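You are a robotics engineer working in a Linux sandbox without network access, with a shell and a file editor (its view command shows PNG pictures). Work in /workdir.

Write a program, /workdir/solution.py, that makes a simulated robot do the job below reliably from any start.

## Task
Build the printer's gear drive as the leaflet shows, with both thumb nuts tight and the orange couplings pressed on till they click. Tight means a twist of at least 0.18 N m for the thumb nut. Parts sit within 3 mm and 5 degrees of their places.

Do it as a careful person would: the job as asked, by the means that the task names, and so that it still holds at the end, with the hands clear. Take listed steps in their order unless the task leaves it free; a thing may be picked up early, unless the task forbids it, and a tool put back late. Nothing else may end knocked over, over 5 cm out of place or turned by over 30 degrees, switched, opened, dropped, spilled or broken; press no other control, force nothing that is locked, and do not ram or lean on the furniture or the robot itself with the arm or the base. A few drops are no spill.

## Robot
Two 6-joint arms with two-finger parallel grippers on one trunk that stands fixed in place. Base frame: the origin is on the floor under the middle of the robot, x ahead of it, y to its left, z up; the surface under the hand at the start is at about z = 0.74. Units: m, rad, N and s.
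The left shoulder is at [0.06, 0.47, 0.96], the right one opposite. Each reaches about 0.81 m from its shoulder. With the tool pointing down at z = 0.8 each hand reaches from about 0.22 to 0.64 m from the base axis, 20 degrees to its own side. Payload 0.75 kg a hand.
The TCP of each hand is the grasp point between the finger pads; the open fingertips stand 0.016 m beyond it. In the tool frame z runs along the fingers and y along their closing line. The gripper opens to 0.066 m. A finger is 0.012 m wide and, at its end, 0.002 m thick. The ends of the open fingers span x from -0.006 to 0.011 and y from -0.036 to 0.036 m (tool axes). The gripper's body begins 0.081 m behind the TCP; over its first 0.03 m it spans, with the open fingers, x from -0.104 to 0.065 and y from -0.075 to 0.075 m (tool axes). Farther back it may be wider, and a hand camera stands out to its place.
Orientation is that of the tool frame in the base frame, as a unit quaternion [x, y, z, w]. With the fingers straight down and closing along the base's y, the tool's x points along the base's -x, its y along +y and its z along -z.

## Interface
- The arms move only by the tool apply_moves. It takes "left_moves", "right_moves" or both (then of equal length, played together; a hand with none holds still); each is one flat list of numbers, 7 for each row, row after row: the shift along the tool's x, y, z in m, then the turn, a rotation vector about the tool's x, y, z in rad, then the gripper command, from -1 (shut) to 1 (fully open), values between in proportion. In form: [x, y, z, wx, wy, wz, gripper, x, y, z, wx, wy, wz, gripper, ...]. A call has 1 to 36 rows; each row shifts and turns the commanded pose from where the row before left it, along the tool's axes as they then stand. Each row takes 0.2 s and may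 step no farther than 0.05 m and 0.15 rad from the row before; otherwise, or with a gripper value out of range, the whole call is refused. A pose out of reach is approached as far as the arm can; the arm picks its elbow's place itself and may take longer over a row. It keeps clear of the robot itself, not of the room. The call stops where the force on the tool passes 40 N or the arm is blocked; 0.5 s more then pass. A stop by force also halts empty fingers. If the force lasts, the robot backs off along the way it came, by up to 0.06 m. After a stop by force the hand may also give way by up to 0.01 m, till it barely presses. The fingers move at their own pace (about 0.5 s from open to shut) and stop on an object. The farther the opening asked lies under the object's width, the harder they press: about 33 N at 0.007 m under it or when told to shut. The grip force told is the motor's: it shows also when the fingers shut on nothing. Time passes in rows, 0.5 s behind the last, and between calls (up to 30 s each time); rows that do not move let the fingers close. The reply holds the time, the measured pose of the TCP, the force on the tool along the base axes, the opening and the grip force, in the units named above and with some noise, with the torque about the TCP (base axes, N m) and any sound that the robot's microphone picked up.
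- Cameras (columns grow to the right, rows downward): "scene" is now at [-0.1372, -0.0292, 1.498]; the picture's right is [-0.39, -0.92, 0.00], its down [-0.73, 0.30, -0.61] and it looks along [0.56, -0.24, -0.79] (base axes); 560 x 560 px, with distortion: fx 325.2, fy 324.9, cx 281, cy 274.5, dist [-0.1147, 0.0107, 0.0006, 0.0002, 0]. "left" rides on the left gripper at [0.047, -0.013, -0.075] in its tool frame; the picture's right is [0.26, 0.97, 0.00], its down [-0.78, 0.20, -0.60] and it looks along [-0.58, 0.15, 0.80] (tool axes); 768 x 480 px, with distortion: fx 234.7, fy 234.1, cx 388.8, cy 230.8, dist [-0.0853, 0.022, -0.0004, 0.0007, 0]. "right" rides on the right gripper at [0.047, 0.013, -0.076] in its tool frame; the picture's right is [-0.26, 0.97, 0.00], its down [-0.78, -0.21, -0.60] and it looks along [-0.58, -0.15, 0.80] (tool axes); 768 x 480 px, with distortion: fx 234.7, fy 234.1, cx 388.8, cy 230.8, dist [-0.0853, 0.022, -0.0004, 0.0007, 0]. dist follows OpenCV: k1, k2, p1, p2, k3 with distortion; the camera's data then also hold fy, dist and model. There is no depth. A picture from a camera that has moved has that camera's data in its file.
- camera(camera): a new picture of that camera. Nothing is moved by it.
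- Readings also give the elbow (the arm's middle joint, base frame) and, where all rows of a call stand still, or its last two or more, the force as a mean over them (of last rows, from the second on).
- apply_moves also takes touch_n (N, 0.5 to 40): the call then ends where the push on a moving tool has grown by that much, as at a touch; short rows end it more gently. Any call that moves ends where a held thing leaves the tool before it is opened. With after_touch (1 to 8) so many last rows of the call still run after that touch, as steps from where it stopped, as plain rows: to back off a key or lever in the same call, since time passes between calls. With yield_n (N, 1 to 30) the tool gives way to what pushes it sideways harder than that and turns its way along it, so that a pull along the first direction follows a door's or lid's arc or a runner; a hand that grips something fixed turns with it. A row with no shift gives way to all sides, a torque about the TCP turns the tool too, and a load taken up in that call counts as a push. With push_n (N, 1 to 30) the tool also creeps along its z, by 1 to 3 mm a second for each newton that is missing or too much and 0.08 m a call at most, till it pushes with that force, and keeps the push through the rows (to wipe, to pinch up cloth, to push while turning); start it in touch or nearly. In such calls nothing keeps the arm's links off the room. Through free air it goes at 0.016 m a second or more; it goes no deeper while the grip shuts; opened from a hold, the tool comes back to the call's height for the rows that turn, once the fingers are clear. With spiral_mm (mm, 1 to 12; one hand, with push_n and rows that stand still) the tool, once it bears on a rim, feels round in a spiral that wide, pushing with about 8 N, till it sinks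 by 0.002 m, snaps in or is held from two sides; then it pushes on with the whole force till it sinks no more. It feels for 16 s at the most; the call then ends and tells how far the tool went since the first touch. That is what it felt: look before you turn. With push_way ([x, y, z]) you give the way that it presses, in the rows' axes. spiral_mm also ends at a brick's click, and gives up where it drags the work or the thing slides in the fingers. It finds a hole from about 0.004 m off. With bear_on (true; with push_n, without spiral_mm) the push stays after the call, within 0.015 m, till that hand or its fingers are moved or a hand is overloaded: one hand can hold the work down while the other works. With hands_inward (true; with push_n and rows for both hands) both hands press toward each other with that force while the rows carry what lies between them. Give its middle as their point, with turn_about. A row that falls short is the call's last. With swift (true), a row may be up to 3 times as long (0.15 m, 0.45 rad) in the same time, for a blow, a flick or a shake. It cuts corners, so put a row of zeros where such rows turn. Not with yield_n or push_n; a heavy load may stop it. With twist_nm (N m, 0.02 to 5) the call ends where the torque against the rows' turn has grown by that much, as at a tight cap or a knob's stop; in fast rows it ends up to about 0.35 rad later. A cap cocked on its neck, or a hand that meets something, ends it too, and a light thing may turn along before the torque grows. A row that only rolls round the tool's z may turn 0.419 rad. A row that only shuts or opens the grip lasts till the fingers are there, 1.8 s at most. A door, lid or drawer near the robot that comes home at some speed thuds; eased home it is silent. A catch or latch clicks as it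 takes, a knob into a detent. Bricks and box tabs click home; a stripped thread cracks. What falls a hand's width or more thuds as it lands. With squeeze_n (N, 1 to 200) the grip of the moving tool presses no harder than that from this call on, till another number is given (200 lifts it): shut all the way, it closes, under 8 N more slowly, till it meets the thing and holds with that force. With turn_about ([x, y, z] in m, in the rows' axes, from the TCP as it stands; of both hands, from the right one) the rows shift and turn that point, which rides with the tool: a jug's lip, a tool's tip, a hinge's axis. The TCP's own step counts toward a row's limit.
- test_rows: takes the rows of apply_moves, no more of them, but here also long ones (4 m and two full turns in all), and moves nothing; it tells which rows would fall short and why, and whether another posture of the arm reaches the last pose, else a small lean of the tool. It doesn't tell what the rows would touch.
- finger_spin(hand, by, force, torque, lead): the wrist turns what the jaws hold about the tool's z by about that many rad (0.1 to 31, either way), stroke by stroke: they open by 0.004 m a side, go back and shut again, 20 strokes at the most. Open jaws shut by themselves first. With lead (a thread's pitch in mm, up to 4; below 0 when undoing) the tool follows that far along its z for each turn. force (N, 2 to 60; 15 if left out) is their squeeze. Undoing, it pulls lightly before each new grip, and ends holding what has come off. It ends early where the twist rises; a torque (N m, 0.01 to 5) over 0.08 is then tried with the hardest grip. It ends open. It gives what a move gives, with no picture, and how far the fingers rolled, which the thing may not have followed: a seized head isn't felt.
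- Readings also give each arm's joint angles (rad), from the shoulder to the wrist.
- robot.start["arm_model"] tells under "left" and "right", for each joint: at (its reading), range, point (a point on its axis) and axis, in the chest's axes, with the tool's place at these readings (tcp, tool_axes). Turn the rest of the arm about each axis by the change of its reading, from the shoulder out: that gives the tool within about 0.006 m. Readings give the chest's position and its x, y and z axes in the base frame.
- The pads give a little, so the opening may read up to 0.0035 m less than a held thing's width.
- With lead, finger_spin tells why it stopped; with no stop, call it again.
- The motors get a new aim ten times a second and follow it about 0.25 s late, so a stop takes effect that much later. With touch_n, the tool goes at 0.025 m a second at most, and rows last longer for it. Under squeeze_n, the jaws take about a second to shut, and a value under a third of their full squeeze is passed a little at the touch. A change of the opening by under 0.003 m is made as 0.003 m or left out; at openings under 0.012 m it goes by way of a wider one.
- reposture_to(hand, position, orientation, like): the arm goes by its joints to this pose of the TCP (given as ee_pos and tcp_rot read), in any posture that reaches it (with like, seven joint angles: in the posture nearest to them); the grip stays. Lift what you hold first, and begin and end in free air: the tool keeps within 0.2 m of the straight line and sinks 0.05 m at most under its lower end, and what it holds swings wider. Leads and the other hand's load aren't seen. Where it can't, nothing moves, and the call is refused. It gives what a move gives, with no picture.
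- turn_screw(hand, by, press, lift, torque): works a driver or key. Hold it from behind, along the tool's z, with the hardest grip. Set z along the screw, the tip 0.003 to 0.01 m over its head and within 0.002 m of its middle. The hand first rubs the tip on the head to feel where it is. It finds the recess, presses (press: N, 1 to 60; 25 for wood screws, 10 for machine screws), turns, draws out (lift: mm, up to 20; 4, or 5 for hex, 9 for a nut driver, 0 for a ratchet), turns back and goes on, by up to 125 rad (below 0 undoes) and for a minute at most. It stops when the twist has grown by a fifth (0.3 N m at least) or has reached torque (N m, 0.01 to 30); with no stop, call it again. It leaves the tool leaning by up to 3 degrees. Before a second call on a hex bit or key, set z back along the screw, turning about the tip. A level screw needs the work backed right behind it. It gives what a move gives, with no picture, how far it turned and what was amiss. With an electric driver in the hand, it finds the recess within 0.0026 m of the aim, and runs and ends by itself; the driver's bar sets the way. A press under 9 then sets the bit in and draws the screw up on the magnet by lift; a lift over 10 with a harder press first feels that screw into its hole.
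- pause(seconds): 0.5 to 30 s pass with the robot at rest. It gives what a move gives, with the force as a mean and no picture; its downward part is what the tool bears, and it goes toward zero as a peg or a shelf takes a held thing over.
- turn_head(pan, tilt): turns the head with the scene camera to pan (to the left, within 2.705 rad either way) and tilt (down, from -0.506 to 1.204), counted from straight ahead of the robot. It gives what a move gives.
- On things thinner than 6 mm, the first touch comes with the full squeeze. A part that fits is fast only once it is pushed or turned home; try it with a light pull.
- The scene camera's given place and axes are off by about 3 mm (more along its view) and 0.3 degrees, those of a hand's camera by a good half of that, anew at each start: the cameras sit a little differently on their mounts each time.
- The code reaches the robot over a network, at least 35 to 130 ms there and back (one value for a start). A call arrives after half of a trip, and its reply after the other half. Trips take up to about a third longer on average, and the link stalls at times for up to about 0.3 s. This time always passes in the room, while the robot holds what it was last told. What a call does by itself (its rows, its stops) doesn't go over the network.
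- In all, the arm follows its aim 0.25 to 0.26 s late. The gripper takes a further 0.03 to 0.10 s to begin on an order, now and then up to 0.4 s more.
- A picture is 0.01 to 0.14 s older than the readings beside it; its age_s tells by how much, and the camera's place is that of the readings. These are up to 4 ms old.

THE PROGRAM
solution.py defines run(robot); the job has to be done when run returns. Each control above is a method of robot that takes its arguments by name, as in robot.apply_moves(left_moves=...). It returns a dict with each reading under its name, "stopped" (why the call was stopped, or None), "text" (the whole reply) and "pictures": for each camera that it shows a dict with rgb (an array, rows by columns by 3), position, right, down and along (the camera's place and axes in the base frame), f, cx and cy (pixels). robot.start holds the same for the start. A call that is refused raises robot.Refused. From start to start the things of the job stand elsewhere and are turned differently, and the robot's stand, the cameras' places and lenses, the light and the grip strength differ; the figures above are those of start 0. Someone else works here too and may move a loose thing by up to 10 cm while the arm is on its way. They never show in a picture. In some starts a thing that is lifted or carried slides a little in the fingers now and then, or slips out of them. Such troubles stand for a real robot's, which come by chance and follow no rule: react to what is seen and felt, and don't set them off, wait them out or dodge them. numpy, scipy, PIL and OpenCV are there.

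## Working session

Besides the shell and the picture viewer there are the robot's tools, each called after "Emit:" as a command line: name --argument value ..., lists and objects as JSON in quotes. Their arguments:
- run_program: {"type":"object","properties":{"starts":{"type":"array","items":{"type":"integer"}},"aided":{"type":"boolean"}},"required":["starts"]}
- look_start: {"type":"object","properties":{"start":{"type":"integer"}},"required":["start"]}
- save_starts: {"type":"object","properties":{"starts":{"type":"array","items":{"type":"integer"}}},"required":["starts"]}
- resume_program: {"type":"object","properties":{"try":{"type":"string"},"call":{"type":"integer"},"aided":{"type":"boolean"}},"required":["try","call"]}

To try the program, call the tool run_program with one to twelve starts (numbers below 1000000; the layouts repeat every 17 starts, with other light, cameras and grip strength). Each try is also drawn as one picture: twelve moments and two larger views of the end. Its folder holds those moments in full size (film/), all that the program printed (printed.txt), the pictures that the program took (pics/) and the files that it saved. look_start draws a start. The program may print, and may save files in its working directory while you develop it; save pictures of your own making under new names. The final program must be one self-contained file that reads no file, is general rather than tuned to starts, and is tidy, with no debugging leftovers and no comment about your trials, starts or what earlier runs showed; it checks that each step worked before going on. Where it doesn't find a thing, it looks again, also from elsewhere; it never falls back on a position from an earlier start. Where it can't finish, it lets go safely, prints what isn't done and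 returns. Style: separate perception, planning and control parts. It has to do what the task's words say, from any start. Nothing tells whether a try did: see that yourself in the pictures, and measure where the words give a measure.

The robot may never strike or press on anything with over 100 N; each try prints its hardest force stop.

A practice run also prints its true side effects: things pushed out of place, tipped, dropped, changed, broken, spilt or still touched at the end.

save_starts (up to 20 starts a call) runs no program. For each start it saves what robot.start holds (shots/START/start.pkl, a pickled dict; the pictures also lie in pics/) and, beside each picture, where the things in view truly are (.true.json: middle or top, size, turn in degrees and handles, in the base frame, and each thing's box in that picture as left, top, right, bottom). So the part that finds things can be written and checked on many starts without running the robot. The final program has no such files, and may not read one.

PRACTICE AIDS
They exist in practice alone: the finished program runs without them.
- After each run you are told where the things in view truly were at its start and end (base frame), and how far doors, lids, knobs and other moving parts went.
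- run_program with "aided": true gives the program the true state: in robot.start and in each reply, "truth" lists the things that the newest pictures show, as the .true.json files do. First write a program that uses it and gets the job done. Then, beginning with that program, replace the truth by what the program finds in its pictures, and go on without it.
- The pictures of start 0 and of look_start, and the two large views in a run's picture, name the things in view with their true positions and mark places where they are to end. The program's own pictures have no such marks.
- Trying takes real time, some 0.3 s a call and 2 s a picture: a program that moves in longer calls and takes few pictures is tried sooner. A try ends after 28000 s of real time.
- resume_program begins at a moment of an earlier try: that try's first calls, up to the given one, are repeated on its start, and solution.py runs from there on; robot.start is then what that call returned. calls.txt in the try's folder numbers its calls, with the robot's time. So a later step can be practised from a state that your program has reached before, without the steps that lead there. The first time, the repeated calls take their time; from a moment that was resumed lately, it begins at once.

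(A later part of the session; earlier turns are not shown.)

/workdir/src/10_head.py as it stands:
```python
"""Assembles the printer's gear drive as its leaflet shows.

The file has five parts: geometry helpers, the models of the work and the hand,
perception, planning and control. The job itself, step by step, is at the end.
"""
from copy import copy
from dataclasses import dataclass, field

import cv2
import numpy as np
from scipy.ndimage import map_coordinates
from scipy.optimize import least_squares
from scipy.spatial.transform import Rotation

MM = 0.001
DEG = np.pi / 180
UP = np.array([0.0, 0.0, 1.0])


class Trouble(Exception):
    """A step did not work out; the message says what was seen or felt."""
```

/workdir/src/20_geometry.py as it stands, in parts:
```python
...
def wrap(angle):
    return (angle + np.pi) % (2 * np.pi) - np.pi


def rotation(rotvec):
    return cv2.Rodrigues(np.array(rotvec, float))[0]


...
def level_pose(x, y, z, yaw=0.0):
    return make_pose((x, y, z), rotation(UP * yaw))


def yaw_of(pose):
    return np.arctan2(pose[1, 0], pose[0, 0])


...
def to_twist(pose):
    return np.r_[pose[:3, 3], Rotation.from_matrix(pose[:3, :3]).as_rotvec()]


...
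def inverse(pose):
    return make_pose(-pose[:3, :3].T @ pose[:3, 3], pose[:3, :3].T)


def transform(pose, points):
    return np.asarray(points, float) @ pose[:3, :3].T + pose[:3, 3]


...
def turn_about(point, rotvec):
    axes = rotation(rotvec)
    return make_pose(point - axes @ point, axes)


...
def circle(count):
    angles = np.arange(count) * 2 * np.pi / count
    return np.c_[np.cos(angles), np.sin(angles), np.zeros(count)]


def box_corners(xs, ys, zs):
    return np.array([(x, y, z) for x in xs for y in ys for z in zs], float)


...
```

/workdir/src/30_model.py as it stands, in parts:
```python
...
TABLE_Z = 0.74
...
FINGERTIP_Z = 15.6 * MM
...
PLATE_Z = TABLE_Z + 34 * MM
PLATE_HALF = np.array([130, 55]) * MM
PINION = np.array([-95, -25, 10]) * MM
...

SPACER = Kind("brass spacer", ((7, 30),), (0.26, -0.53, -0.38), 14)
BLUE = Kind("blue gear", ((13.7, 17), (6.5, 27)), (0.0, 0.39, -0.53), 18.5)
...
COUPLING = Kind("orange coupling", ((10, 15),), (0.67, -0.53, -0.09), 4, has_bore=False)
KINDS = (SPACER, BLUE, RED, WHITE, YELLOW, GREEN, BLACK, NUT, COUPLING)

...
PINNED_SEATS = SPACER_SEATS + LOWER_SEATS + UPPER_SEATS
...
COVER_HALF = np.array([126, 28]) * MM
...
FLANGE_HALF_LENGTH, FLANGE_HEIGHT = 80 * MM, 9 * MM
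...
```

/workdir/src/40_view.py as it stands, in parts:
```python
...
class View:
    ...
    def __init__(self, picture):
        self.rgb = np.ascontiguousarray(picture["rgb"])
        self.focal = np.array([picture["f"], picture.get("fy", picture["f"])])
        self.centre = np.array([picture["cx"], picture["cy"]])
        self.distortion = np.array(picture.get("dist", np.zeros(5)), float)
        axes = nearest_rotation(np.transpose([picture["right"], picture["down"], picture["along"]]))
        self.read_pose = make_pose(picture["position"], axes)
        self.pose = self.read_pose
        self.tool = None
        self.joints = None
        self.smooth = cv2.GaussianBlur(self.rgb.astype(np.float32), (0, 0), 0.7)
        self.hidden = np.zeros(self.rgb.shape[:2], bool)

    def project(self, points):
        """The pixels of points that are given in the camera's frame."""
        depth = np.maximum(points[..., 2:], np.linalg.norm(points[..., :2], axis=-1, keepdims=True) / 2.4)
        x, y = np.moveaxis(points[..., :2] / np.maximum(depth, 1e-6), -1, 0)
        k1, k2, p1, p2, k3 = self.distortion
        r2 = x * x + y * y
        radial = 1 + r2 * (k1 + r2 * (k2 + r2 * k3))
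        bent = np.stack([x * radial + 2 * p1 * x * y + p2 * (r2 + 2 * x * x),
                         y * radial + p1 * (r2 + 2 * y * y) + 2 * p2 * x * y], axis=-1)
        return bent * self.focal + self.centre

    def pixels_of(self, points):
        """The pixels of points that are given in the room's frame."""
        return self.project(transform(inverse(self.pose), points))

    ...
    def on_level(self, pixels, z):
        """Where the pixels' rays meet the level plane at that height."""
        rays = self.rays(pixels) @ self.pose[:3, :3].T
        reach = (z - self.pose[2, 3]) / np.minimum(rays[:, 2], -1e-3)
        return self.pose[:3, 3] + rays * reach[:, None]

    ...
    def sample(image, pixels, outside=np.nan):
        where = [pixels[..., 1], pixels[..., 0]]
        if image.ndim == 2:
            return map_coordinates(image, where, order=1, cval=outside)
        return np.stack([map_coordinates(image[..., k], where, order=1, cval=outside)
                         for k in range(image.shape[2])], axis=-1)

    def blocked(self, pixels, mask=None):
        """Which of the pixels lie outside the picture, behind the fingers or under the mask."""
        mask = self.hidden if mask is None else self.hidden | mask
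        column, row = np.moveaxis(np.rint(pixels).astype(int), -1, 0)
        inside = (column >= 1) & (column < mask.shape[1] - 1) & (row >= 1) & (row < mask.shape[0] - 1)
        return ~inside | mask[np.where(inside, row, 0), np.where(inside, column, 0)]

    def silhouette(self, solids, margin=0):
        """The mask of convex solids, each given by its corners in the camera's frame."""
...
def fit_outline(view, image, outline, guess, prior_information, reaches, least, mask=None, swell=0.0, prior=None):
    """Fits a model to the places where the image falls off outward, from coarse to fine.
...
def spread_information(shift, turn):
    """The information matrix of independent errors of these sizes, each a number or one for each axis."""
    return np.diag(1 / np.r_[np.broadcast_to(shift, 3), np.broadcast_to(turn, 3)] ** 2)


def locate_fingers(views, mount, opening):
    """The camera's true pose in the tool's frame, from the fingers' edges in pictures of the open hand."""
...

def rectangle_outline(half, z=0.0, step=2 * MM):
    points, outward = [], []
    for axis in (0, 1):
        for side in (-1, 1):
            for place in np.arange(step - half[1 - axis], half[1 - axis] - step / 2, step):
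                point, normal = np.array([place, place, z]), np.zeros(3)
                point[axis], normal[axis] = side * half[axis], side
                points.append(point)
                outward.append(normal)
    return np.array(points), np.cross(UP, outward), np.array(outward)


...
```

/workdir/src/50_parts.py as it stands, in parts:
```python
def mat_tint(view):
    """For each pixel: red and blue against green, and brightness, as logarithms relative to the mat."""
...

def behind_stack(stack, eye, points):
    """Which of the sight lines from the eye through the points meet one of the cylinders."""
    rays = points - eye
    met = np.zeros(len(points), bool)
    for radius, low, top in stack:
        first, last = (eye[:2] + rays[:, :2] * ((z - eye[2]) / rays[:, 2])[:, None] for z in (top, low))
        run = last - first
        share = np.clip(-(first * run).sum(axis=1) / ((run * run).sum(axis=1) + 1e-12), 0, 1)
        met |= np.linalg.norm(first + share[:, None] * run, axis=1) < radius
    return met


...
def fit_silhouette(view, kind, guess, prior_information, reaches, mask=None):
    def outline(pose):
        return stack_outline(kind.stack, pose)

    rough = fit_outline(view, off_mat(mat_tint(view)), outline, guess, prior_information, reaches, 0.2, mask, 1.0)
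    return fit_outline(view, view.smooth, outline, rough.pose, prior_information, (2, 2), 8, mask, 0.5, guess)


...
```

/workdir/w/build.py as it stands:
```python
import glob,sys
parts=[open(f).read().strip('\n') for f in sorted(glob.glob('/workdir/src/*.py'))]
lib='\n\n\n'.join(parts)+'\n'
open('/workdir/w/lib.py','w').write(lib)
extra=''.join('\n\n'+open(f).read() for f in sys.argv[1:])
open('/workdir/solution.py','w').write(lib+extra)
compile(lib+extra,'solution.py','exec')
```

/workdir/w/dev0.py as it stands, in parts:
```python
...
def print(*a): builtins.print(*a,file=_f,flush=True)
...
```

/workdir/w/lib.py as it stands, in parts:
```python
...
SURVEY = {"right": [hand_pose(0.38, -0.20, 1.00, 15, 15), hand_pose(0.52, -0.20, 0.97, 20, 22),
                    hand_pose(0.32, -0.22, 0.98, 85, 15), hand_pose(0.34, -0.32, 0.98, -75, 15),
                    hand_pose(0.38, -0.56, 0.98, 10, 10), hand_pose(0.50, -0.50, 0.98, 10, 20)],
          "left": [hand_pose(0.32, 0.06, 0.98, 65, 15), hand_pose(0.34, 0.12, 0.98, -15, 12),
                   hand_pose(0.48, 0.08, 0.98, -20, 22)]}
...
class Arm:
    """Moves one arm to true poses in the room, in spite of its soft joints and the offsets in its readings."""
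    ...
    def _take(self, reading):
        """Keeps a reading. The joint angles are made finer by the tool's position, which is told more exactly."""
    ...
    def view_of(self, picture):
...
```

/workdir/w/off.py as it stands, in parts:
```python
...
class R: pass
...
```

Emit:
run_program --starts '[110,111,112,113,114,115,116,117]' --aided true

```text
start 110: the program ran to its end; ended at 66 s after 39 calls; force stops 0; side effects: none; picture: runs/016_start110/film.png
truly, at the start (base frame, m): drive plate middle [0.494, -0.223, 0.778], turned -100.0 degrees; white double gear middle [0.554, 0.116, 0.753], turned 89.0 degrees; black drum gear middle [0.634, -0.44, 0.749], turned -3.0 degrees; yellow idler gear middle [0.526, 0.188, 0.749], turned -47.0 degrees; tall blue gear middle [0.548, -0.47, 0.753], turned 124.0 degrees; red double gear middle [0.593, -0.587, 0.753], turned -46.0 degrees; green fuser gear middle [0.417, 0.031, 0.749], turned 152.0 degrees; yellow idler gear middle [0.56, -0.403, 0.749], turned -88.0 degrees; gear cover middle [0.328, -0.148, 0.745], turned -93.0 degrees; brass spacer middle [0.493, -0.033, 0.755], turned 151.0 degrees; brass spacer middle [0.43, -0.425, 0.755], turned 65.0 degrees; thumb nut middle [0.311, 0.087, 0.747], turned -98.0 degrees; drive coupling middle [0.405, 0.101, 0.749], turned 11.0 degrees; thumb nut middle [0.468, -0.524, 0.747], turned -145.0 degrees; drive coupling middle [0.505, -0.622, 0.749], turned 0.0 degrees
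truly, at the end (base frame, m): drive plate middle [0.494, -0.223, 0.778], turned -100.0 degrees; white double gear middle [0.554, 0.116, 0.753], turned 89.0 degrees; black drum gear middle [0.634, -0.44, 0.749], turned -3.0 degrees; yellow idler gear middle [0.526, 0.188, 0.749], turned -47.0 degrees; tall blue gear middle [0.548, -0.47, 0.753], turned 124.0 degrees; red double gear middle [0.593, -0.587, 0.753], turned -46.0 degrees; green fuser gear middle [0.417, 0.031, 0.749], turned 152.0 degrees; yellow idler gear middle [0.56, -0.403, 0.749], turned -88.0 degrees; gear cover middle [0.328, -0.148, 0.745], turned -93.0 degrees; brass spacer middle [0.493, -0.033, 0.755], turned 151.0 degrees; brass spacer middle [0.43, -0.425, 0.755], turned 65.0 degrees; thumb nut middle [0.311, 0.087, 0.747], turned -98.0 degrees; drive coupling middle [0.405, 0.101, 0.749], turned 11.0 degrees; thumb nut middle [0.468, -0.524, 0.747], turned -145.0 degrees; drive coupling middle [0.505, -0.622, 0.749], turned 0.0 degrees; gear chart middle [0.768, -0.575, 0.816], turned -101.0 degrees

start 111: the program ran to its end; ended at 66 s after 39 calls; force stops 0; side effects: none; picture: runs/016_start111/film.png
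truly, at the start (base frame, m): drive plate middle [0.414, -0.101, 0.778], turned -87.0 degrees; white double gear middle [0.314, 0.209, 0.753], turned 132.0 degrees; black drum gear middle [0.275, -0.465, 0.749], turned 0.0 degrees; yellow idler gear middle [0.514, 0.045, 0.749], turned 37.0 degrees; tall blue gear middle [0.507, -0.093, 0.753], turned 157.0 degrees; red double gear middle [0.259, -0.331, 0.753], turned 3.0 degrees; green fuser gear middle [0.411, 0.118, 0.749], turned 75.0 degrees; yellow idler gear middle [0.431, -0.343, 0.749], turned -157.0 degrees; gear cover middle [0.243, -0.146, 0.745], turned -83.0 degrees; brass spacer middle [0.326, 0.044, 0.755], turned 119.0 degrees; brass spacer middle [0.313, -0.393, 0.755], turned -162.0 degrees; drive coupling middle [0.329, 0.306, 0.749], turned 107.0 degrees; thumb nut middle [0.376, -0.296, 0.747], turned 180.0 degrees; drive coupling middle [0.41, -0.448, 0.749], turned 93.0 degrees; leaflet middle [0.679, -0.084, 0.873], turned -89.0 degrees
truly, at the end (base frame, m): drive plate middle [0.414, -0.101, 0.778], turned -87.0 degrees; white double gear middle [0.314, 0.209, 0.753], turned 132.0 degrees; black drum gear middle [0.275, -0.465, 0.749], turned 0.0 degrees; yellow idler gear middle [0.514, 0.045, 0.749], turned 37.0 degrees; tall blue gear middle [0.507, -0.093, 0.753], turned 157.0 degrees; red double gear middle [0.259, -0.331, 0.753], turned 3.0 degrees; green fuser gear middle [0.411, 0.118, 0.749], turned 75.0 degrees; yellow idler gear middle [0.431, -0.343, 0.749], turned -157.0 degrees; gear cover middle [0.243, -0.146, 0.745], turned -83.0 degrees; brass spacer middle [0.326, 0.044, 0.755], turned 119.0 degrees; brass spacer middle [0.313, -0.393, 0.755], turned -162.0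 degrees; drive coupling middle [0.329, 0.306, 0.749], turned 107.0 degrees; thumb nut middle [0.376, -0.296, 0.747], turned 180.0 degrees; drive coupling middle [0.41, -0.448, 0.749], turned 93.0 degrees; gear chart middle [0.662, -0.497, 0.816], turned -97.0 degrees

start 112: the program ran to its end; ended at 66 s after 39 calls; force stops 0; side effects: none; picture: runs/016_start112/film.png
truly, at the start (base frame, m): drive plate middle [0.557, -0.222, 0.778], turned -101.0 degrees; white double gear middle [0.481, 0.014, 0.753], turned 159.0 degrees; black drum gear middle [0.453, -0.443, 0.749], turned -44.0 degrees; yellow idler gear middle [0.333, 0.129, 0.749], turned 70.0 degrees; tall blue gear middle [0.314, -0.562, 0.753], turned 71.0 degrees; red double gear middle [0.575, -0.49, 0.753], turned 88.0 degrees; green fuser gear middle [0.337, -0.031, 0.749], turned 132.0 degrees; yellow idler gear middle [0.597, -0.585, 0.749], turned 142.0 degrees; gear cover middle [0.376, -0.222, 0.745], turned 96.0 degrees; brass spacer middle [0.508, -0.054, 0.755], turned 166.0 degrees; brass spacer middle [0.387, -0.555, 0.755], turned -71.0 degrees; thumb nut middle [0.425, 0.085, 0.747], turned 86.0 degrees; drive coupling middle [0.543, -0.009, 0.749], turned 176.0 degrees; thumb nut middle [0.322, -0.392, 0.747], turned -138.0 degrees; drive coupling middle [0.287, -0.479, 0.749], turned -146.0 degrees
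truly, at the end (base frame, m): drive plate middle [0.557, -0.222, 0.778], turned -101.0 degrees; white double gear middle [0.481, 0.014, 0.753], turned 159.0 degrees; black drum gear middle [0.453, -0.443, 0.749], turned -44.0 degrees; yellow idler gear middle [0.333, 0.129, 0.749], turned 70.0 degrees; tall blue gear middle [0.314, -0.562, 0.753], turned 71.0 degrees; red double gear middle [0.575, -0.49, 0.753], turned 88.0 degrees; green fuser gear middle [0.337, -0.031, 0.749], turned 132.0 degrees; yellow idler gear middle [0.597, -0.585, 0.749], turned 142.0 degrees; gear cover middle [0.376, -0.222, 0.745], turned 96.0 degrees; brass spacer middle [0.508, -0.054, 0.755], turned 166.0 degrees; brass spacer middle [0.387, -0.555, 0.755], turned -71.0 degrees; thumb nut middle [0.425, 0.085, 0.747], turned 86.0 degrees; drive coupling middle [0.543, -0.009, 0.749], turned 176.0 degrees; thumb nut middle [0.322, -0.392, 0.747], turned -138.0 degrees; drive coupling middle [0.287, -0.479, 0.749], turned -146.0 degrees; gear chart middle [0.756, -0.57, 0.816], turned -102.0 degrees

start 113: the program ran to its end; ended at 67 s after 39 calls; force stops 0; side effects: none; picture: runs/016_start113/film.png
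truly, at the start (base frame, m): drive plate middle [0.5, -0.18, 0.778], turned -90.0 degrees; white double gear middle [0.32, 0.101, 0.753], turned -41.0 degrees; black drum gear middle [0.406, -0.616, 0.749], turned 59.0 degrees; yellow idler gear middle [0.452, -0.01, 0.749], turned 164.0 degrees; tall blue gear middle [0.394, -0.356, 0.753], turned 81.0 degrees; red double gear middle [0.499, -0.429, 0.753], turned -44.0 degrees; green fuser gear middle [0.604, -0.23, 0.749], turned -50.0 degrees; yellow idler gear middle [0.519, -0.348, 0.749], turned 77.0 degrees; gear cover middle [0.325, -0.112, 0.745], turned -77.0 degrees; brass spacer middle [0.477, 0.098, 0.755], turned -179.0 degrees; brass spacer middle [0.603, -0.363, 0.755], turned 20.0 degrees; thumb nut middle [0.474, 0.045, 0.747], turned -96.0 degrees; drive coupling middle [0.632, -0.075, 0.749], turned -59.0 degrees; thumb nut middle [0.528, -0.511, 0.747], turned 126.0 degrees; drive coupling middle [0.3, -0.409, 0.749], turned 85.0 degrees
truly, at the end (base frame, m): drive plate middle [0.5, -0.18, 0.778], turned -90.0 degrees; white double gear middle [0.32, 0.101, 0.753], turned -41.0 degrees; black drum gear middle [0.406, -0.616, 0.749], turned 59.0 degrees; yellow idler gear middle [0.452, -0.01, 0.749], turned 164.0 degrees; tall blue gear middle [0.394, -0.356, 0.753], turned 81.0 degrees; red double gear middle [0.499, -0.429, 0.753], turned -44.0 degrees; green fuser gear middle [0.604, -0.23, 0.749], turned -50.0 degrees; yellow idler gear middle [0.519, -0.348, 0.749], turned 77.0 degrees; gear cover middle [0.325, -0.112, 0.745], turned -77.0 degrees; brass spacer middle [0.477, 0.098, 0.755], turned -179.0 degrees; brass spacer middle [0.603, -0.363, 0.755], turned 20.0 degrees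; thumb nut middle [0.474, 0.045, 0.747], turned -96.0 degrees; drive coupling middle [0.632, -0.075, 0.749], turned -59.0 degrees; thumb nut middle [0.528, -0.511, 0.747], turned 126.0 degrees; drive coupling middle [0.3, -0.409, 0.749], turned 85.0 degrees; gear chart middle [0.714, -0.588, 0.816], turned -105.0 degrees

start 114: the program ran to its end; ended at 66 s after 39 calls; force stops 0; side effects: none; picture: runs/016_start114/film.png
truly, at the start (base frame, m): drive plate middle [0.496, -0.106, 0.778], turned -92.0 degrees; white double gear middle [0.61, 0.16, 0.753], turned 120.0 degrees; black drum gear middle [0.544, -0.352, 0.749], turned -138.0 degrees; yellow idler gear middle [0.348, 0.218, 0.749], turned -104.0 degrees; tall blue gear middle [0.622, -0.305, 0.753], turned 8.0 degrees; red double gear middle [0.456, -0.289, 0.753], turned 103.0 degrees; green fuser gear middle [0.362, 0.114, 0.749], turned -15.0 degrees; yellow idler gear middle [0.444, -0.454, 0.749], turned 77.0 degrees; gear cover middle [0.34, -0.119, 0.745], turned -82.0 degrees; brass spacer middle [0.494, 0.07, 0.755], turned -50.0 degrees; brass spacer middle [0.428, -0.352, 0.755], turned -54.0 degrees; thumb nut middle [0.596, 0.037, 0.747], turned -158.0 degrees; drive coupling middle [0.434, 0.122, 0.749], turned 10.0 degrees; thumb nut middle [0.412, -0.553, 0.747], turned 169.0 degrees; drive coupling middle [0.337, -0.37, 0.749], turned -157.0 degrees
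truly, at the end (base frame, m): drive plate middle [0.496, -0.106, 0.778], turned -92.0 degrees; white double gear middle [0.61, 0.16, 0.753], turned 120.0 degrees; black drum gear middle [0.544, -0.352, 0.749], turned -138.0 degrees; yellow idler gear middle [0.348, 0.218, 0.749], turned -104.0 degrees; tall blue gear middle [0.622, -0.305, 0.753], turned 8.0 degrees; red double gear middle [0.456, -0.289, 0.753], turned 103.0 degrees; green fuser gear middle [0.362, 0.114, 0.749], turned -15.0 degrees; yellow idler gear middle [0.444, -0.454, 0.749], turned 77.0 degrees; gear cover middle [0.34, -0.119, 0.745], turned -82.0 degrees; brass spacer middle [0.494, 0.07, 0.755], turned -50.0 degrees; brass spacer middle [0.428, -0.352, 0.755], turned -54.0 degrees; thumb nut middle [0.596, 0.037, 0.747], turned -158.0 degrees; drive coupling middle [0.434, 0.122, 0.749], turned 10.0 degrees; thumb nut middle [0.412, -0.553, 0.747], turned 169.0 degrees; drive coupling middle [0.337, -0.37, 0.749], turned -157.0 degrees; gear chart middle [0.718, -0.588, 0.816], turned -117.0 degrees

start 115: the program ran to its end; ended at 65 s after 39 calls; force stops 0; side effects: none; picture: runs/016_start115/film.png
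truly, at the start (base frame, m): drive plate middle [0.499, -0.271, 0.778], turned 90.0 degrees; white double gear middle [0.299, 0.098, 0.753], turned -46.0 degrees; black drum gear middle [0.39, -0.59, 0.749], turned 161.0 degrees; yellow idler gear middle [0.411, 0.186, 0.749], turned -158.0 degrees; tall blue gear middle [0.38, -0.311, 0.753], turned -34.0 degrees; red double gear middle [0.276, -0.391, 0.753], turned 149.0 degrees; green fuser gear middle [0.377, -0.115, 0.749], turned 112.0 degrees; yellow idler gear middle [0.505, -0.479, 0.749], turned -144.0 degrees; gear cover middle [0.257, -0.197, 0.745], turned -85.0 degrees; brass spacer middle [0.348, 0.194, 0.755], turned -17.0 degrees; brass spacer middle [0.323, -0.318, 0.755], turned 53.0 degrees; thumb nut middle [0.375, -0.251, 0.747], turned 124.0 degrees; drive coupling middle [0.364, 0.035, 0.749], turned 178.0 degrees; thumb nut middle [0.471, -0.536, 0.747], turned -164.0 degrees; drive coupling middle [0.474, -0.588, 0.749], turned -10.0 degrees; leaflet middle [0.727, -0.2, 0.873], turned -88.0 degrees
truly, at the end (base frame, m): drive plate middle [0.499, -0.271, 0.778], turned 90.0 degrees; white double gear middle [0.299, 0.098, 0.753], turned -46.0 degrees; black drum gear middle [0.39, -0.59, 0.749], turned 161.0 degrees; yellow idler gear middle [0.411, 0.186, 0.749], turned -158.0 degrees; tall blue gear middle [0.38, -0.311, 0.753], turned -34.0 degrees; red double gear middle [0.276, -0.391, 0.753], turned 149.0 degrees; green fuser gear middle [0.377, -0.115, 0.749], turned 112.0 degrees; yellow idler gear middle [0.505, -0.479, 0.749], turned -144.0 degrees; gear cover middle [0.257, -0.197, 0.745], turned -85.0 degrees; brass spacer middle [0.348, 0.194, 0.755], turned -17.0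 degrees; brass spacer middle [0.323, -0.318, 0.755], turned 53.0 degrees; thumb nut middle [0.375, -0.251, 0.747], turned 124.0 degrees; drive coupling middle [0.364, 0.035, 0.749], turned 178.0 degrees; thumb nut middle [0.471, -0.536, 0.747], turned -164.0 degrees; drive coupling middle [0.474, -0.588, 0.749], turned -10.0 degrees; leaflet middle [0.727, -0.2, 0.873], turned -88.0 degrees

start 116: the program ran to its end; ended at 65 s after 39 calls; force stops 0; side effects: none; picture: runs/016_start116/film.png
truly, at the start (base frame, m): drive plate middle [0.502, -0.209, 0.778], turned -95.0 degrees; white double gear middle [0.498, 0.171, 0.753], turned 35.0 degrees; black drum gear middle [0.461, -0.483, 0.749], turned -109.0 degrees; yellow idler gear middle [0.567, 0.035, 0.749], turned -171.0 degrees; tall blue gear middle [0.546, -0.43, 0.753], turned 108.0 degrees; red double gear middle [0.474, -0.394, 0.753], turned 145.0 degrees; green fuser gear middle [0.316, 0.133, 0.749], turned -174.0 degrees; yellow idler gear middle [0.608, -0.46, 0.749], turned -158.0 degrees; gear cover middle [0.364, -0.209, 0.745], turned 83.0 degrees; brass spacer middle [0.496, 0.013, 0.755], turned -35.0 degrees; brass spacer middle [0.62, -0.166, 0.755], turned -83.0 degrees; thumb nut middle [0.405, 0.094, 0.747], turned -38.0 degrees; drive coupling middle [0.273, 0.06, 0.749], turned -70.0 degrees; thumb nut middle [0.585, -0.375, 0.747], turned 21.0 degrees; drive coupling middle [0.409, -0.569, 0.749], turned -55.0 degrees
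truly, at the end (base frame, m): drive plate middle [0.502, -0.209, 0.778], turned -95.0 degrees; white double gear middle [0.498, 0.171, 0.753], turned 35.0 degrees; black drum gear middle [0.461, -0.483, 0.749], turned -109.0 degrees; yellow idler gear middle [0.567, 0.035, 0.749], turned -171.0 degrees; tall blue gear middle [0.546, -0.43, 0.753], turned 108.0 degrees; red double gear middle [0.474, -0.394, 0.753], turned 145.0 degrees; green fuser gear middle [0.316, 0.133, 0.749], turned -174.0 degrees; yellow idler gear middle [0.608, -0.46, 0.749], turned -158.0 degrees; gear cover middle [0.364, -0.209, 0.745], turned 83.0 degrees; brass spacer middle [0.496, 0.013, 0.755], turned -35.0 degrees; brass spacer middle [0.62, -0.166, 0.755], turned -83.0 degrees; thumb nut middle [0.405, 0.094, 0.747], turned -38.0 degrees; drive coupling middle [0.273, 0.06, 0.749], turned -70.0 degrees; thumb nut middle [0.585, -0.375, 0.747], turned 21.0 degrees; drive coupling middle [0.409, -0.569, 0.749], turned -55.0 degrees

start 117: the program ran to its end; ended at 65 s after 39 calls; force stops 0; side effects: none; picture: runs/016_start117/film.png
truly, at the start (base frame, m): drive plate middle [0.5, -0.13, 0.778], turned -90.0 degrees; white double gear middle [0.371, 0.082, 0.753], turned 176.0 degrees; black drum gear middle [0.379, -0.41, 0.749], turned 40.0 degrees; yellow idler gear middle [0.489, 0.192, 0.749], turned -142.0 degrees; tall blue gear middle [0.302, -0.339, 0.753], turned 143.0 degrees; red double gear middle [0.323, -0.543, 0.753], turned 163.0 degrees; green fuser gear middle [0.609, -0.081, 0.749], turned 68.0 degrees; yellow idler gear middle [0.442, -0.294, 0.749], turned -7.0 degrees; gear cover middle [0.341, -0.135, 0.745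], turned -80.0 degrees; brass spacer middle [0.364, 0.298, 0.755], turned -12.0 degrees; brass spacer middle [0.58, -0.419, 0.755], turned 50.0 degrees; thumb nut middle [0.553, 0.082, 0.747], turned 32.0 degrees; drive coupling middle [0.403, 0.165, 0.749], turned 102.0 degrees; thumb nut middle [0.556, -0.503, 0.747], turned -70.0 degrees; drive coupling middle [0.533, -0.306, 0.749], turned 78.0 degrees
truly, at the end (base frame, m): drive plate middle [0.5, -0.13, 0.778], turned -90.0 degrees; white double gear middle [0.371, 0.082, 0.753], turned 176.0 degrees; black drum gear middle [0.379, -0.41, 0.749], turned 40.0 degrees; yellow idler gear middle [0.489, 0.192, 0.749], turned -142.0 degrees; tall blue gear middle [0.302, -0.339, 0.753], turned 143.0 degrees; red double gear middle [0.323, -0.543, 0.753], turned 163.0 degrees; green fuser gear middle [0.609, -0.081, 0.749], turned 68.0 degrees; yellow idler gear middle [0.442, -0.294, 0.749], turned -7.0 degrees; gear cover middle [0.341, -0.135, 0.745], turned -80.0 degrees; brass spacer middle [0.364, 0.298, 0.755], turned -12.0 degrees; brass spacer middle [0.58, -0.419, 0.755], turned 50.0 degrees; thumb nut middle [0.553, 0.082, 0.747], turned 32.0 degrees; drive coupling middle [0.403, 0.165, 0.749], turned 102.0 degrees; thumb nut middle [0.556, -0.503, 0.747], turned -70.0 degrees; drive coupling middle [0.533, -0.306, 0.749], turned 78.0 degrees; gear chart middle [0.731, -0.537, 0.816], turned -87.0 degrees
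```

```bash
cd /workdir; cat > src/45_calibration.py <<'E'
class Calibration:
    """How an arm truly stands, against its readings: an offset for each joint, and the camera's mount."""

    SPREAD = np.array([1.2, 0.5, 0.7, 3.0, 3.0, 1.5, 0.15, 0.15, 0.15]) * DEG
    PLATE_SPREAD = np.array([0.05, 0.05, 0.3])
    REPEATABILITY = np.diag(np.r_[[0.5 * MM] * 3, [0.12 * DEG] * 3] ** 2)

    def __init__(self, chain, mount):
        self.chain = chain
        self.told_mount = self.finger_mount = mount
        self.values = np.zeros(9)
        self.prior = self.posterior = (self.values, np.diag(1 / self.SPREAD))

    @property
    def offsets(self):
        return self.values[:6]

    @property
    def mount(self):
        return self._mount_for(self.values)

    def _mount_for(self, values):
        """The mount, turned about the fingertips so that they keep their place in the picture."""
        return turn_about(UP * FINGERTIP_Z, values[6:9]) @ self.finger_mount

    def tool_pose(self, joints):
        return self.chain.pose(joints + self.offsets)

    def place(self, view):
        view.pose = self.tool_pose(view.joints) @ self.mount

    def learn(self, sightings, plate):
        """Fits the offsets to sightings (view, fit) of a plate that stood still. Gives its pose and each miss."""
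        whiteners = [np.linalg.cholesky(np.linalg.inv(
            np.linalg.inv(fit.information + spread_information(0.1, 1.0)) + self.REPEATABILITY)).T
            for _, fit in sightings]

        def moved_plate(values):
            return plate @ level_pose(*values[9:11], 0, values[11])

        def misses(values):
            mount, place = self._mount_for(values), moved_plate(values)
            rows = [whiten @ to_twist(inverse(self.chain.pose(view.joints + values[:6]) @ mount @ fit.pose) @ place)
                    for (view, fit), whiten in zip(sightings, whiteners)]
            return np.r_[np.ravel(rows), self.prior[1] @ (values[:9] - self.prior[0]), values[9:] / self.PLATE_SPREAD]

        result = least_squares(misses, np.r_[self.values, np.zeros(3)], x_scale=0.01, max_nfev=8)
        self.values = result.x[:9]
        covariance = np.linalg.inv(result.jac.T @ result.jac)[:9, :9]
        self.posterior = (self.values, np.linalg.cholesky(np.linalg.inv(covariance)).T)
        return moved_plate(result.x), np.linalg.norm(result.fun[:-12].reshape(-1, 6), axis=1)

    def keep(self):
        """Makes what was learned the starting point for later sightings."""
        self.prior = self.posterior

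    def turn_base(self, angle):
        """Turns the arm's idea of the room about its shoulder, and gives that turn."""
        self.values = self.values + np.eye(9)[0] * angle * self.chain.axes[0, 2]
        self.prior = (self.values, self.prior[1])
        return turn_about(self.chain.shoulder, UP * angle)


def calibrate(calibration, views):
    """Learns an arm's offsets from its pictures of the plate. Gives the plate's pose, or None."""
    plate, sightings = None, []
    for view in views:
        calibration.place(view)
        guess = find_sheet([view], PLATE_HALF, PLATE_Z) if plate is None else plate
        if guess is None:
            continue
        reaches = (20, 12, 6, 3, 2, 2) if len(sightings) < 2 else (10, 6, 3, 2, 2)
        fit = fit_plate(view, inverse(view.pose) @ guess, spread_information(0.03, 0.15), reaches)
        if fit.support > 0.75 and fit.inliers > 120:
            sightings.append((view, fit))
            plate, _ = calibration.learn(sightings, guess)
    while len(sightings) > 2:
        plate, misses = calibration.learn(sightings, plate)
        if misses.max() < 8:
            calibration.keep()
            for view in views:
                calibration.place(view)
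            return plate
        del sightings[misses.argmax()]
    calibration.values = calibration.prior[0]
    return None


def align(calibrations, plates):
    """Turns both arms' ideas of the room about their shoulders till they agree about the plate's pose."""
    arms = [np.r_[np.cross(UP, plate[:3, 3] - calibration.chain.shoulder)[:2], 0.15]
            for calibration, plate in zip(calibrations, plates)]
    turn = wrap(2 * (yaw_of(plates[1]) - yaw_of(plates[0]))) / 2
    gap = np.r_[(plates[1] - plates[0])[:2, 3], 0.15 * turn]
    angles = np.linalg.lstsq(np.vstack([np.c_[arms[0], -arms[1]], 0.04 * np.eye(2)]), np.r_[gap, 0, 0], rcond=None)[0]
    return [calibration.turn_base(angle) for calibration, angle in zip(calibrations, angles)]
E
python3 - <<'E'
p='/workdir/src/40_view.py'; s=open(p).read()
s=s.replace('''        self.tool = None
''','')
s=s.replace('''    def project(self, points):''','''    @cached_property
    def tint(self):
        """For each pixel: red and blue against green, and brightness, as logarithms relative to the mat."""
        pixels = self.smooth[::4, ::4][~self.hidden[::4, ::4]]
        red, green, blue = pixels.T
        teal = (red < 0.92 * green) & (red > 0.55 * green) & (blue > 0.75 * green) & (blue < 1.2 * green) & (green > 45)
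        mat = np.median(pixels[teal], axis=0) if teal.sum() > 200 else np.array([100.0, 130.0, 120.0])
        usual = np.array([75.0, 112.0, 105.0], np.float32)
        change = np.log(self.smooth * (usual / mat).astype(np.float32) + 10) - np.log(usual + 10)
        return np.dstack([change[..., 0] - change[..., 1], change[..., 2] - change[..., 1], change[..., 1]])

    @cached_property
    def off_mat(self):
        """From 0 for a pixel of the mat, in light or shade, to 1 for one that surely is something else."""
        return np.clip(np.hypot(self.tint[..., 0], self.tint[..., 1]) / 0.2 - 0.15, 0, 1)

    def project(self, points):''',1)
a=s.index('def rectangle_outline')
open(p,'w').write(s[:a].rstrip()+'\n')
p='/workdir/src/10_head.py'; s=open(p).read()
s=s.replace('''from dataclasses import dataclass, field
''','''from dataclasses import dataclass, field
from functools import cached_property
''').replace('from scipy.ndimage import map_coordinates','from scipy import ndimage')
open(p,'w').write(s)
p='/workdir/src/40_view.py'; s=open(p).read()
s=s.replace('map_coordinates(','ndimage.map_coordinates(')
open(p,'w').write(s)
p='/workdir/src/50_parts.py'; s=open(p).read()
s=s[s.index('def behind_stack'):].replace('off_mat(mat_tint(view))','view.off_mat')
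open(p,'w').write(s)
E
cat > src/42_sheets.py <<'E'
# ---- the plate and the cover

GRID_STEP = 4 * MM
GRID = np.dstack(np.meshgrid(np.arange(0.10, 0.86, GRID_STEP), np.arange(-0.90, 0.48, GRID_STEP), indexing="ij"))


def from_above(view, z):
    """The picture's off-mat share at each cell of the grid at that height, and nan where it isn't well seen."""
    points = np.dstack([GRID, np.full(GRID.shape[:2], z)])
    pixels, sight = view.pixels_of(points), points - view.pose[:3, 3]
    seen = ~view.blocked(pixels) & (np.hypot(sight[..., 0], sight[..., 1]) < -2.2 * sight[..., 2])
    return np.where(seen, view.sample(view.off_mat, pixels, 0), np.nan)


def find_sheet(views, half, z, avoid=None):
    """The rough pose of a level rectangle with mat all round it, up to half a turn, or None."""
    layers = np.array([from_above(view, z) for view in views])
    evidence = np.nansum(2 * layers - 1, axis=0) / np.maximum(np.isfinite(layers).sum(axis=0), 1)
    if avoid is not None:
        evidence[avoid] = np.minimum(evidence[avoid], 0)
    reach = int(np.hypot(*half) / GRID_STEP) + 6
    cells = np.dstack(np.mgrid[-reach:reach + 1, -reach:reach + 1]) * GRID_STEP
    best_score, best = 1.05, None
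    for yaw in np.arange(0, np.pi, 3 * DEG):
        beyond = (np.abs(cells @ rotation(UP * yaw)[:2, :2]) - half).max(axis=2)
        inside, ring = beyond < -2 * MM, (beyond > 4 * MM) & (beyond < 18 * MM)
        scores = cv2.filter2D(evidence, -1, inside / inside.sum() - ring / ring.sum(), borderType=cv2.BORDER_CONSTANT)
        cell = np.unravel_index(scores.argmax(), scores.shape)
        if scores[cell] > best_score:
            best_score, best = scores[cell], level_pose(*GRID[cell], z, yaw)
    return best


def turned_to_mark(views, pose, mark):
    """The pose, or the one half a turn from it, whichever has something yellow at the mark. None if unclear."""
    poses = [pose, pose @ level_pose(0, 0, 0, np.pi)]
    patch = mark + np.vstack([circle(8) * 2.5 * MM, circle(8) * 4.5 * MM])
    yellowness = []
    for option in poses:
        seen = [(view, view.pixels_of(transform(option, patch))) for view in views]
        values = [-view.sample(view.tint[..., 1], pixels).mean() for view, pixels in seen
                  if not view.blocked(pixels).any()]
        yellowness.append(np.median(values) if values else 0.0)
    return poses[int(np.argmax(yellowness))] if abs(yellowness[0] - yellowness[1]) > 0.12 else None


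def rectangle_outline(half, step=2 * MM):
    points, outward = [], []
    for axis in (0, 1):
        for side in (-1, 1):
            for place in np.arange(step - half[1 - axis], half[1 - axis] - step / 2, step):
                point, normal = np.array([place, place, 0.0]), np.zeros(3)
                point[axis], normal[axis] = side * half[axis], side
                points.append(point)
                outward.append(normal)
    return np.array(points), np.cross(UP, outward), np.array(outward)


def cover_outline():
    """The edges of the cover's ends, where it has no flanges, and the rims of its holes."""
    points, _, outward = rectangle_outline(COVER_HALF)
    ends = np.abs(points[:, 0]) > FLANGE_HALF_LENGTH + 15 * MM
    ring = circle(14)
    points = np.vstack([points[ends]] + [np.r_[seat.place, 0] * MM + ring * 3.8 * MM for seat in PINNED_SEATS])
    outward = np.vstack([outward[ends]] + [-ring] * len(PINNED_SEATS))
    return points, np.cross(UP, outward), outward


PLATE_OUTLINE = rectangle_outline(PLATE_HALF)
COVER_OUTLINE = cover_outline()


def fit_plate(view, guess, prior_information, reaches, mask=None):
    """The plate's pose in the camera's frame. Its bare metal stands out from the mat by its red."""
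    return fit_outline(view, view.smooth[..., 0], lambda pose: PLATE_OUTLINE, guess, prior_information,
                       reaches, 6, mask)


def fit_cover(view, guess, prior_information, reaches, mask=None):
    return fit_outline(view, view.smooth[..., 0], lambda pose: COVER_OUTLINE, guess, prior_information,
                       reaches, 6, mask, swell=0.5)


def sheet_solid(pose, half, low, top):
    return transform(pose, box_corners((-half[0], half[0]), (-half[1], half[1]), (low, top)))


def sheet_distance(pose, half, points):
    """How far level points lie outside a rectangle; below zero inside it."""
    beyond = np.abs((points[..., :2] - pose[:2, 3]) @ pose[:2, :2]) - half
    return np.linalg.norm(np.maximum(beyond, 0), axis=-1) + np.minimum(beyond.max(axis=-1), 0)
E
cat >> src/50_parts.py <<'E'


@dataclass(eq=False)
class Part:
    """A round part that stands on the mat."""
    kind: Kind
    place: np.ndarray
    weight: float = 0.0

    @property
    def pose(self):
        return level_pose(*self.place, TABLE_Z)


def match_blob(view, kind, pixels, inside):
    """Puts a part where its outline covers a blob best. Gives its place and the share of overlap."""
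    eye = view.pose[:3, 3]
    ground = view.on_level(pixels, TABLE_Z)
    middle = view.on_level(pixels[inside].mean(axis=0), TABLE_Z + kind.height / 3)[0]
    place = np.r_[middle[:2], TABLE_Z]
    for _ in range(3):
        covered = behind_stack(kind.stack, eye - place, ground - place)
        if not covered.any():
            return place[:2], 0.0
        place = place + ground[inside].mean(axis=0) - ground[covered].mean(axis=0)
    return place[:2], (covered & inside).sum() / (covered | inside).sum()


def sight_parts(view, solids):
    """The parts that stand free on the mat in a picture. What lies behind the solids is left out."""
    hidden = view.hidden | view.silhouette([transform(inverse(view.pose), solid) for solid in solids], 2)
    edge = ndimage.binary_dilation(hidden, border_value=1)
    labels, _ = ndimage.label(ndimage.binary_fill_holes((view.off_mat > 0.6) & ~hidden))
    parts = []
    for number, window in enumerate(ndimage.find_objects(labels), 1):
        size = max(side.stop - side.start for side in window)
        if not 6 <= size <= 220:
            continue
        window = tuple(slice(max(side.start - size // 3, 0), side.stop + size // 3, 1 + size // 40) for side in window)
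        blob, seen = labels[window] == number, ~hidden[window]
        core = ndimage.binary_erosion(blob, iterations=1 + (size > 20))
        if not core.any() or (blob & edge[window]).sum() > 0.4 * np.sqrt(blob.sum()):
            continue
        rows, columns = np.indices(blob.shape)
        pixels = (np.dstack([columns, rows]) * window[0].step + [window[1].start, window[0].start])[seen]
        sight = view.on_level(pixels[blob[seen]].mean(axis=0), TABLE_Z)[0] - view.pose[:3, 3]
        if np.hypot(*sight[:2]) > -1.8 * sight[2]:
            continue
        tint = np.median(view.tint[window][core], axis=0)
        options = []
        for kind in KINDS:
            strangeness = np.linalg.norm((tint - kind.tint) / TINT_SPREAD)
            if strangeness < 4:
                place, overlap = match_blob(view, kind, pixels, blob[seen])
                options.append(Part(kind, place, overlap - 0.5 - 0.015 * strangeness ** 2))
        best = max(options, key=lambda part: part.weight, default=None)
        if best and best.weight > 0:
            best.weight *= min(1.0, 0.25 / np.linalg.norm(sight)) ** 2
            parts.append(best)
    return parts


def merge_sightings(sightings):
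    """One part for each place where some were seen, of the kind that most of the weight speaks for."""
    parts, rest = [], sorted(sightings, key=lambda part: -part.weight)
    while rest:
        group = [part for part in rest if np.linalg.norm(part.place - rest[0].place) < 16 * MM]
        rest = [part for part in rest if part not in group]
        kind = max(KINDS, key=lambda kind: sum(part.weight for part in group if part.kind is kind))
        places, weights = zip(*[(part.place, part.weight) for part in group if part.kind is kind])
        parts.append(Part(kind, np.average(places, axis=0, weights=weights), sum(weights)))
    return sorted(parts, key=lambda part: -part.weight)
E
python3 - <<'E'
p='/workdir/src/30_model.py'; s=open(p).read()
s=s.replace('''KINDS = (SPACER''','''TINT_SPREAD = np.array([0.11, 0.13, 0.3])
KINDS = (SPACER''').replace('(0.26, -0.53, -0.38), 14)','(0.26, -0.53, -0.38), 6)')
open(p,'w').write(s)
E
cat > w/sv.py <<'E'
import sys; sys.path.insert(0,'/workdir/w')
from off import *
import time
TR=pickle.load(open('/workdir/w/truths.pkl','rb'))
def load(n):
    d=glob.glob(f'/workdir/runs/01[56]_start{n}')[0]; start,log=pickle.load(open(d+'/log.pkl','rb'))
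    r=R(); r.start=start; arms={s:Arm(r,s) for s in('right','left')}; views={'left':[],'right':[]}
    for s,rd,c in log: arms[s]._take(rd); views[s].append(arms[s].view_of(c['pictures'][s]))
    return arms,views
def tpose(n,name,z): t=[t for t in TR[n%17] if t['name']==name][0]; return level_pose(*t['centre'][:2],z,t['yaw']*DEG)
def d3(P,Q): return np.r_[(P-Q)[:2,3]*1e3,wrap(yaw_of(P)-yaw_of(Q))/DEG] if P is not None else None
def process(n,verbose=True):
    t0=time.time(); arms,views=load(n); plates=[]; tp=tpose(n,'drive plate',PLATE_Z); out=[]
    rough=find_sheet(views['right'][:2],PLATE_HALF,PLATE_Z); out.append(('rough',d3(rough,tp)))
    for s in('right','left'):
        c=arms[s].calibration; k=len(SURVEY[s])
        c.finger_mount,sup=locate_fingers(views[s],c.told_mount,arms[s].opening)
        plates.append(calibrate(c,views[s][k:]+(views[s][:k] if s=='left' else []))); out.append((s,round(sup,2),c.offsets/DEG))
    turns=align([arms[s].calibration for s in('right','left')],plates); plates=[t@p for t,p in zip(turns,plates)]
    for s in views:
        for v in views[s]: arms[s].calibration.place(v)
    allv=views['right']+views['left']
    plate=turned_to_mark(allv,plates[0],PINION); out.append(('plate',d3(plate,tp),d3(plates[1],tp)[:2]))
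    if verbose: print(n,*out,round(time.time()-t0,1))
    return arms,views,allv,plate
if __name__=='__main__':
    for n in map(int,sys.argv[1:]):
        try:
            arms,views,allv,plate=process(n)
            pickle.dump(([(s,v.joints,v.pose) for s in('right','left') for v in views[s]],plate,{s:(a.calibration.values,a.calibration.finger_mount) for s,a in arms.items()}),open(f'/workdir/w/cal{n}.pkl','wb'))
        except Exception as e: import traceback; traceback.print_exc(); print(n,'FAIL')
E
python3 w/build.py; (python3 w/sv.py $(seq 101 109) > w/o1.txt 2>&1 & python3 w/sv.py $(seq 110 117) > w/o2.txt 2>&1; wait); cat w/o1.txt w/o2.txt | sed 's/array//g; s/  */ /g'
```

```text
101 ('rough', ([ -6., 5., 178.])) ('right', 1.0, ([ 0. , 0.02, 0.06, -1.44, 0.68, -0.47])) ('left', 1.0, ([-0.02, 0.09, -0.25, -1.35, -0.48, 4.76])) ('plate', ([-2.8 , -2.03, -0.46]), ([-2.83, -1.82])) 1.9
102 ('rough', ([ 16., -7., -177.])) ('right', 1.0, ([ 0. , -0.1 , 0.14, 2.92, 0.18, 1.22])) ('left', 1.0, ([ 0. , -0.13, -0.18, 1.9 , 1.74, -4.24])) ('plate', ([-1.6 , 2.17, 0.39]), ([-1.61, 1.89])) 1.8
103 ('rough', ([-45., 8., 179.])) ('right', 1.0, ([ 0. , 0.09, 0.18, -7.4 , -1.97, 4. ])) ('left', 1.0, ([ 0. , -0.11, -0.07, 0.33, 1.34, -1.89])) ('plate', ([0.64, 2.64, 2.03]), ([1.35, 4.43])) 1.7
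104 ('rough', ([-4., -6., -4.])) ('right', 1.0, ([ 0. , -0.03, 0.01, 0.03, -1.6 , -2.83])) ('left', 1.0, ([ 0. , -0.48, 0.09, 3.58, 0.92, 1.95])) ('plate', ([3.46, 2.95, 0.77]), ([3.23, 3.02])) 1.7
105 ('rough', ([-19., -13., 3.])) ('right', 1.0, ([ 0. , 0.29, -0.49, -2.53, -3.06, 5.95])) ('left', 1.0, ([ 0. , 0.01, -0.15, -0.07, -2.39, 0.08])) ('plate', ([11.45, 1.84, -0.3 ]), ([11.5 , 1.94])) 1.7
106 ('rough', ([-28., 21., 172.])) ('right', 1.0, ([-0. , 0.07, 0.33, -7.97, 0.38, -2.69])) ('left', 1.0, ([ 0. , 0.23, -0.07, -3.06, 1.64, -1.53])) ('plate', ([-6.42, 0.4 , 1.99]), ([-5.81, 2.79])) 1.6
107 ('rough', ([ 2., 17., -10.])) ('right', 1.0, ([-0. , -0.01, 0.16, -2.85, -0.34, -6.61])) ('left', 1.0, ([ 0. , -0.02, 0.1 , 1.13, 2.02, 1.96])) ('plate', ([-2.68, 3.23, 0.19]), ([-2.64, 3.64])) 1.5
108 ('rough', ([ -7., -11., -3.])) ('right', 1.0, ([ 0. , 0.04, -0.08, 1.01, -0.68, -4.02])) ('left', 1.0, ([ 0. , 0.15, -0.06, -0.47, 0.96, 3.41])) ('plate', ([0.79, 3.03, 0.49]), ([0.78, 3.01])) 1.6
109 ('rough', ([-19., 1., -5.])) ('right', 1.0, ([ 0. , 0.19, -0.03, -4.97, -0.7 , 2.22])) ('left', 1.0, ([-0. , -0.26, 0.36, 1.25, 1.39, -2.07])) ('plate', ([-2.26, 1.31, 0.99]), ([-1.96, 2.21])) 1.6
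110 ('rough', ([ 6., 23., 178.])) ('right', 1.0, ([-0. , -0.11, 0.34, -0.67, 2.76, -0.05])) ('left', 1.0, ([ 0. , 0.2 , -0.42, -3.2 , -0.04, -2.52])) ('plate', ([-8.25, -4.02, 0.02]), ([-8.42, -2.87])) 1.7
111 ('rough', ([ 2., -7., -174.])) ('right', 1.0, ([ 0. , -0.24, 0.25, 2.63, 0.71, 4.61])) ('left', 1.0, ([ 0. , -0.07, 0.09, -0.23, -0.16, 1.47])) ('plate', ([-0.31, -0.44, -0.82]), ([-0.17, -0.67])) 1.7
112 ('rough', ([-13., 2., 176.])) ('right', 1.0, ([-0. , 0.07, -0.12, -1.76, -0.11, -3.15])) ('left', 1.0, ([ 0. , -0.1 , -0.27, 1.77, -0.8 , 2.28])) ('plate', ([ 1.13, -2.72, -0.22]), ([ 1.12, -2.54])) 1.6
113 ('rough', ([ 0., -28., -177.])) ('right', 1.0, ([ 0. , -0.18, -0.1 , 3.58, -3.12, -0.39])) ('left', 1.0, ([ 0. , 0.07, -0.24, -3.5 , 0.11, -0.52])) ('plate', ([7.61, 9.15, 0.29]), ([7.62, 9.02])) 1.6
114 ('rough', ([ -4., 10., 179.])) ('right', 1.0, ([ 0. , 0.04, -0.05, -2.01, 1.65, 2.97])) ('left', 1.0, ([ 0. , -0. , -0.51, 0.66, -1.09, 2.43])) ('plate', ([-2.55, -5.83, -0.36]), ([-2.56, -5.66])) 1.7
115 ('rough', ([-3., 11., -6.])) ('right', 1.0, ([-0. , -0.11, 0.2 , -0.72, 1.94, -2.73])) ('left', 1.0, ([ 0. , 0.02, -0.22, 0.08, -0.84, -0. ])) ('plate', ([-6.57, -4.38, -0.87]), ([-6.59, -3.95])) 1.6
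116 ('rough', ([ 10., -19., -178.])) ('right', 0.82, ([-0. , -0.19, 0.02, 5.14, -1.22, -2.64])) ('left', 1.0, ([ 0. , -0.2 , 0.36, 1.57, -1.31, 3.16])) ('plate', ([ 5.77, 2.32, -0.24]), ([5.98, 1.78])) 1.7
117 ('rough', ([ -8., 18., 171.])) ('right', 1.0, ([-0. , 0.09, 0.27, -4.66, 1.71, -2.65])) ('left', 1.0, ([ 0. , 0.1 , 0.04, -1.05, 1.96, -0.65])) ('plate', ([-8.73, -2.29, 0.6 ]), ([-8.6 , -1.28])) 1.6
```

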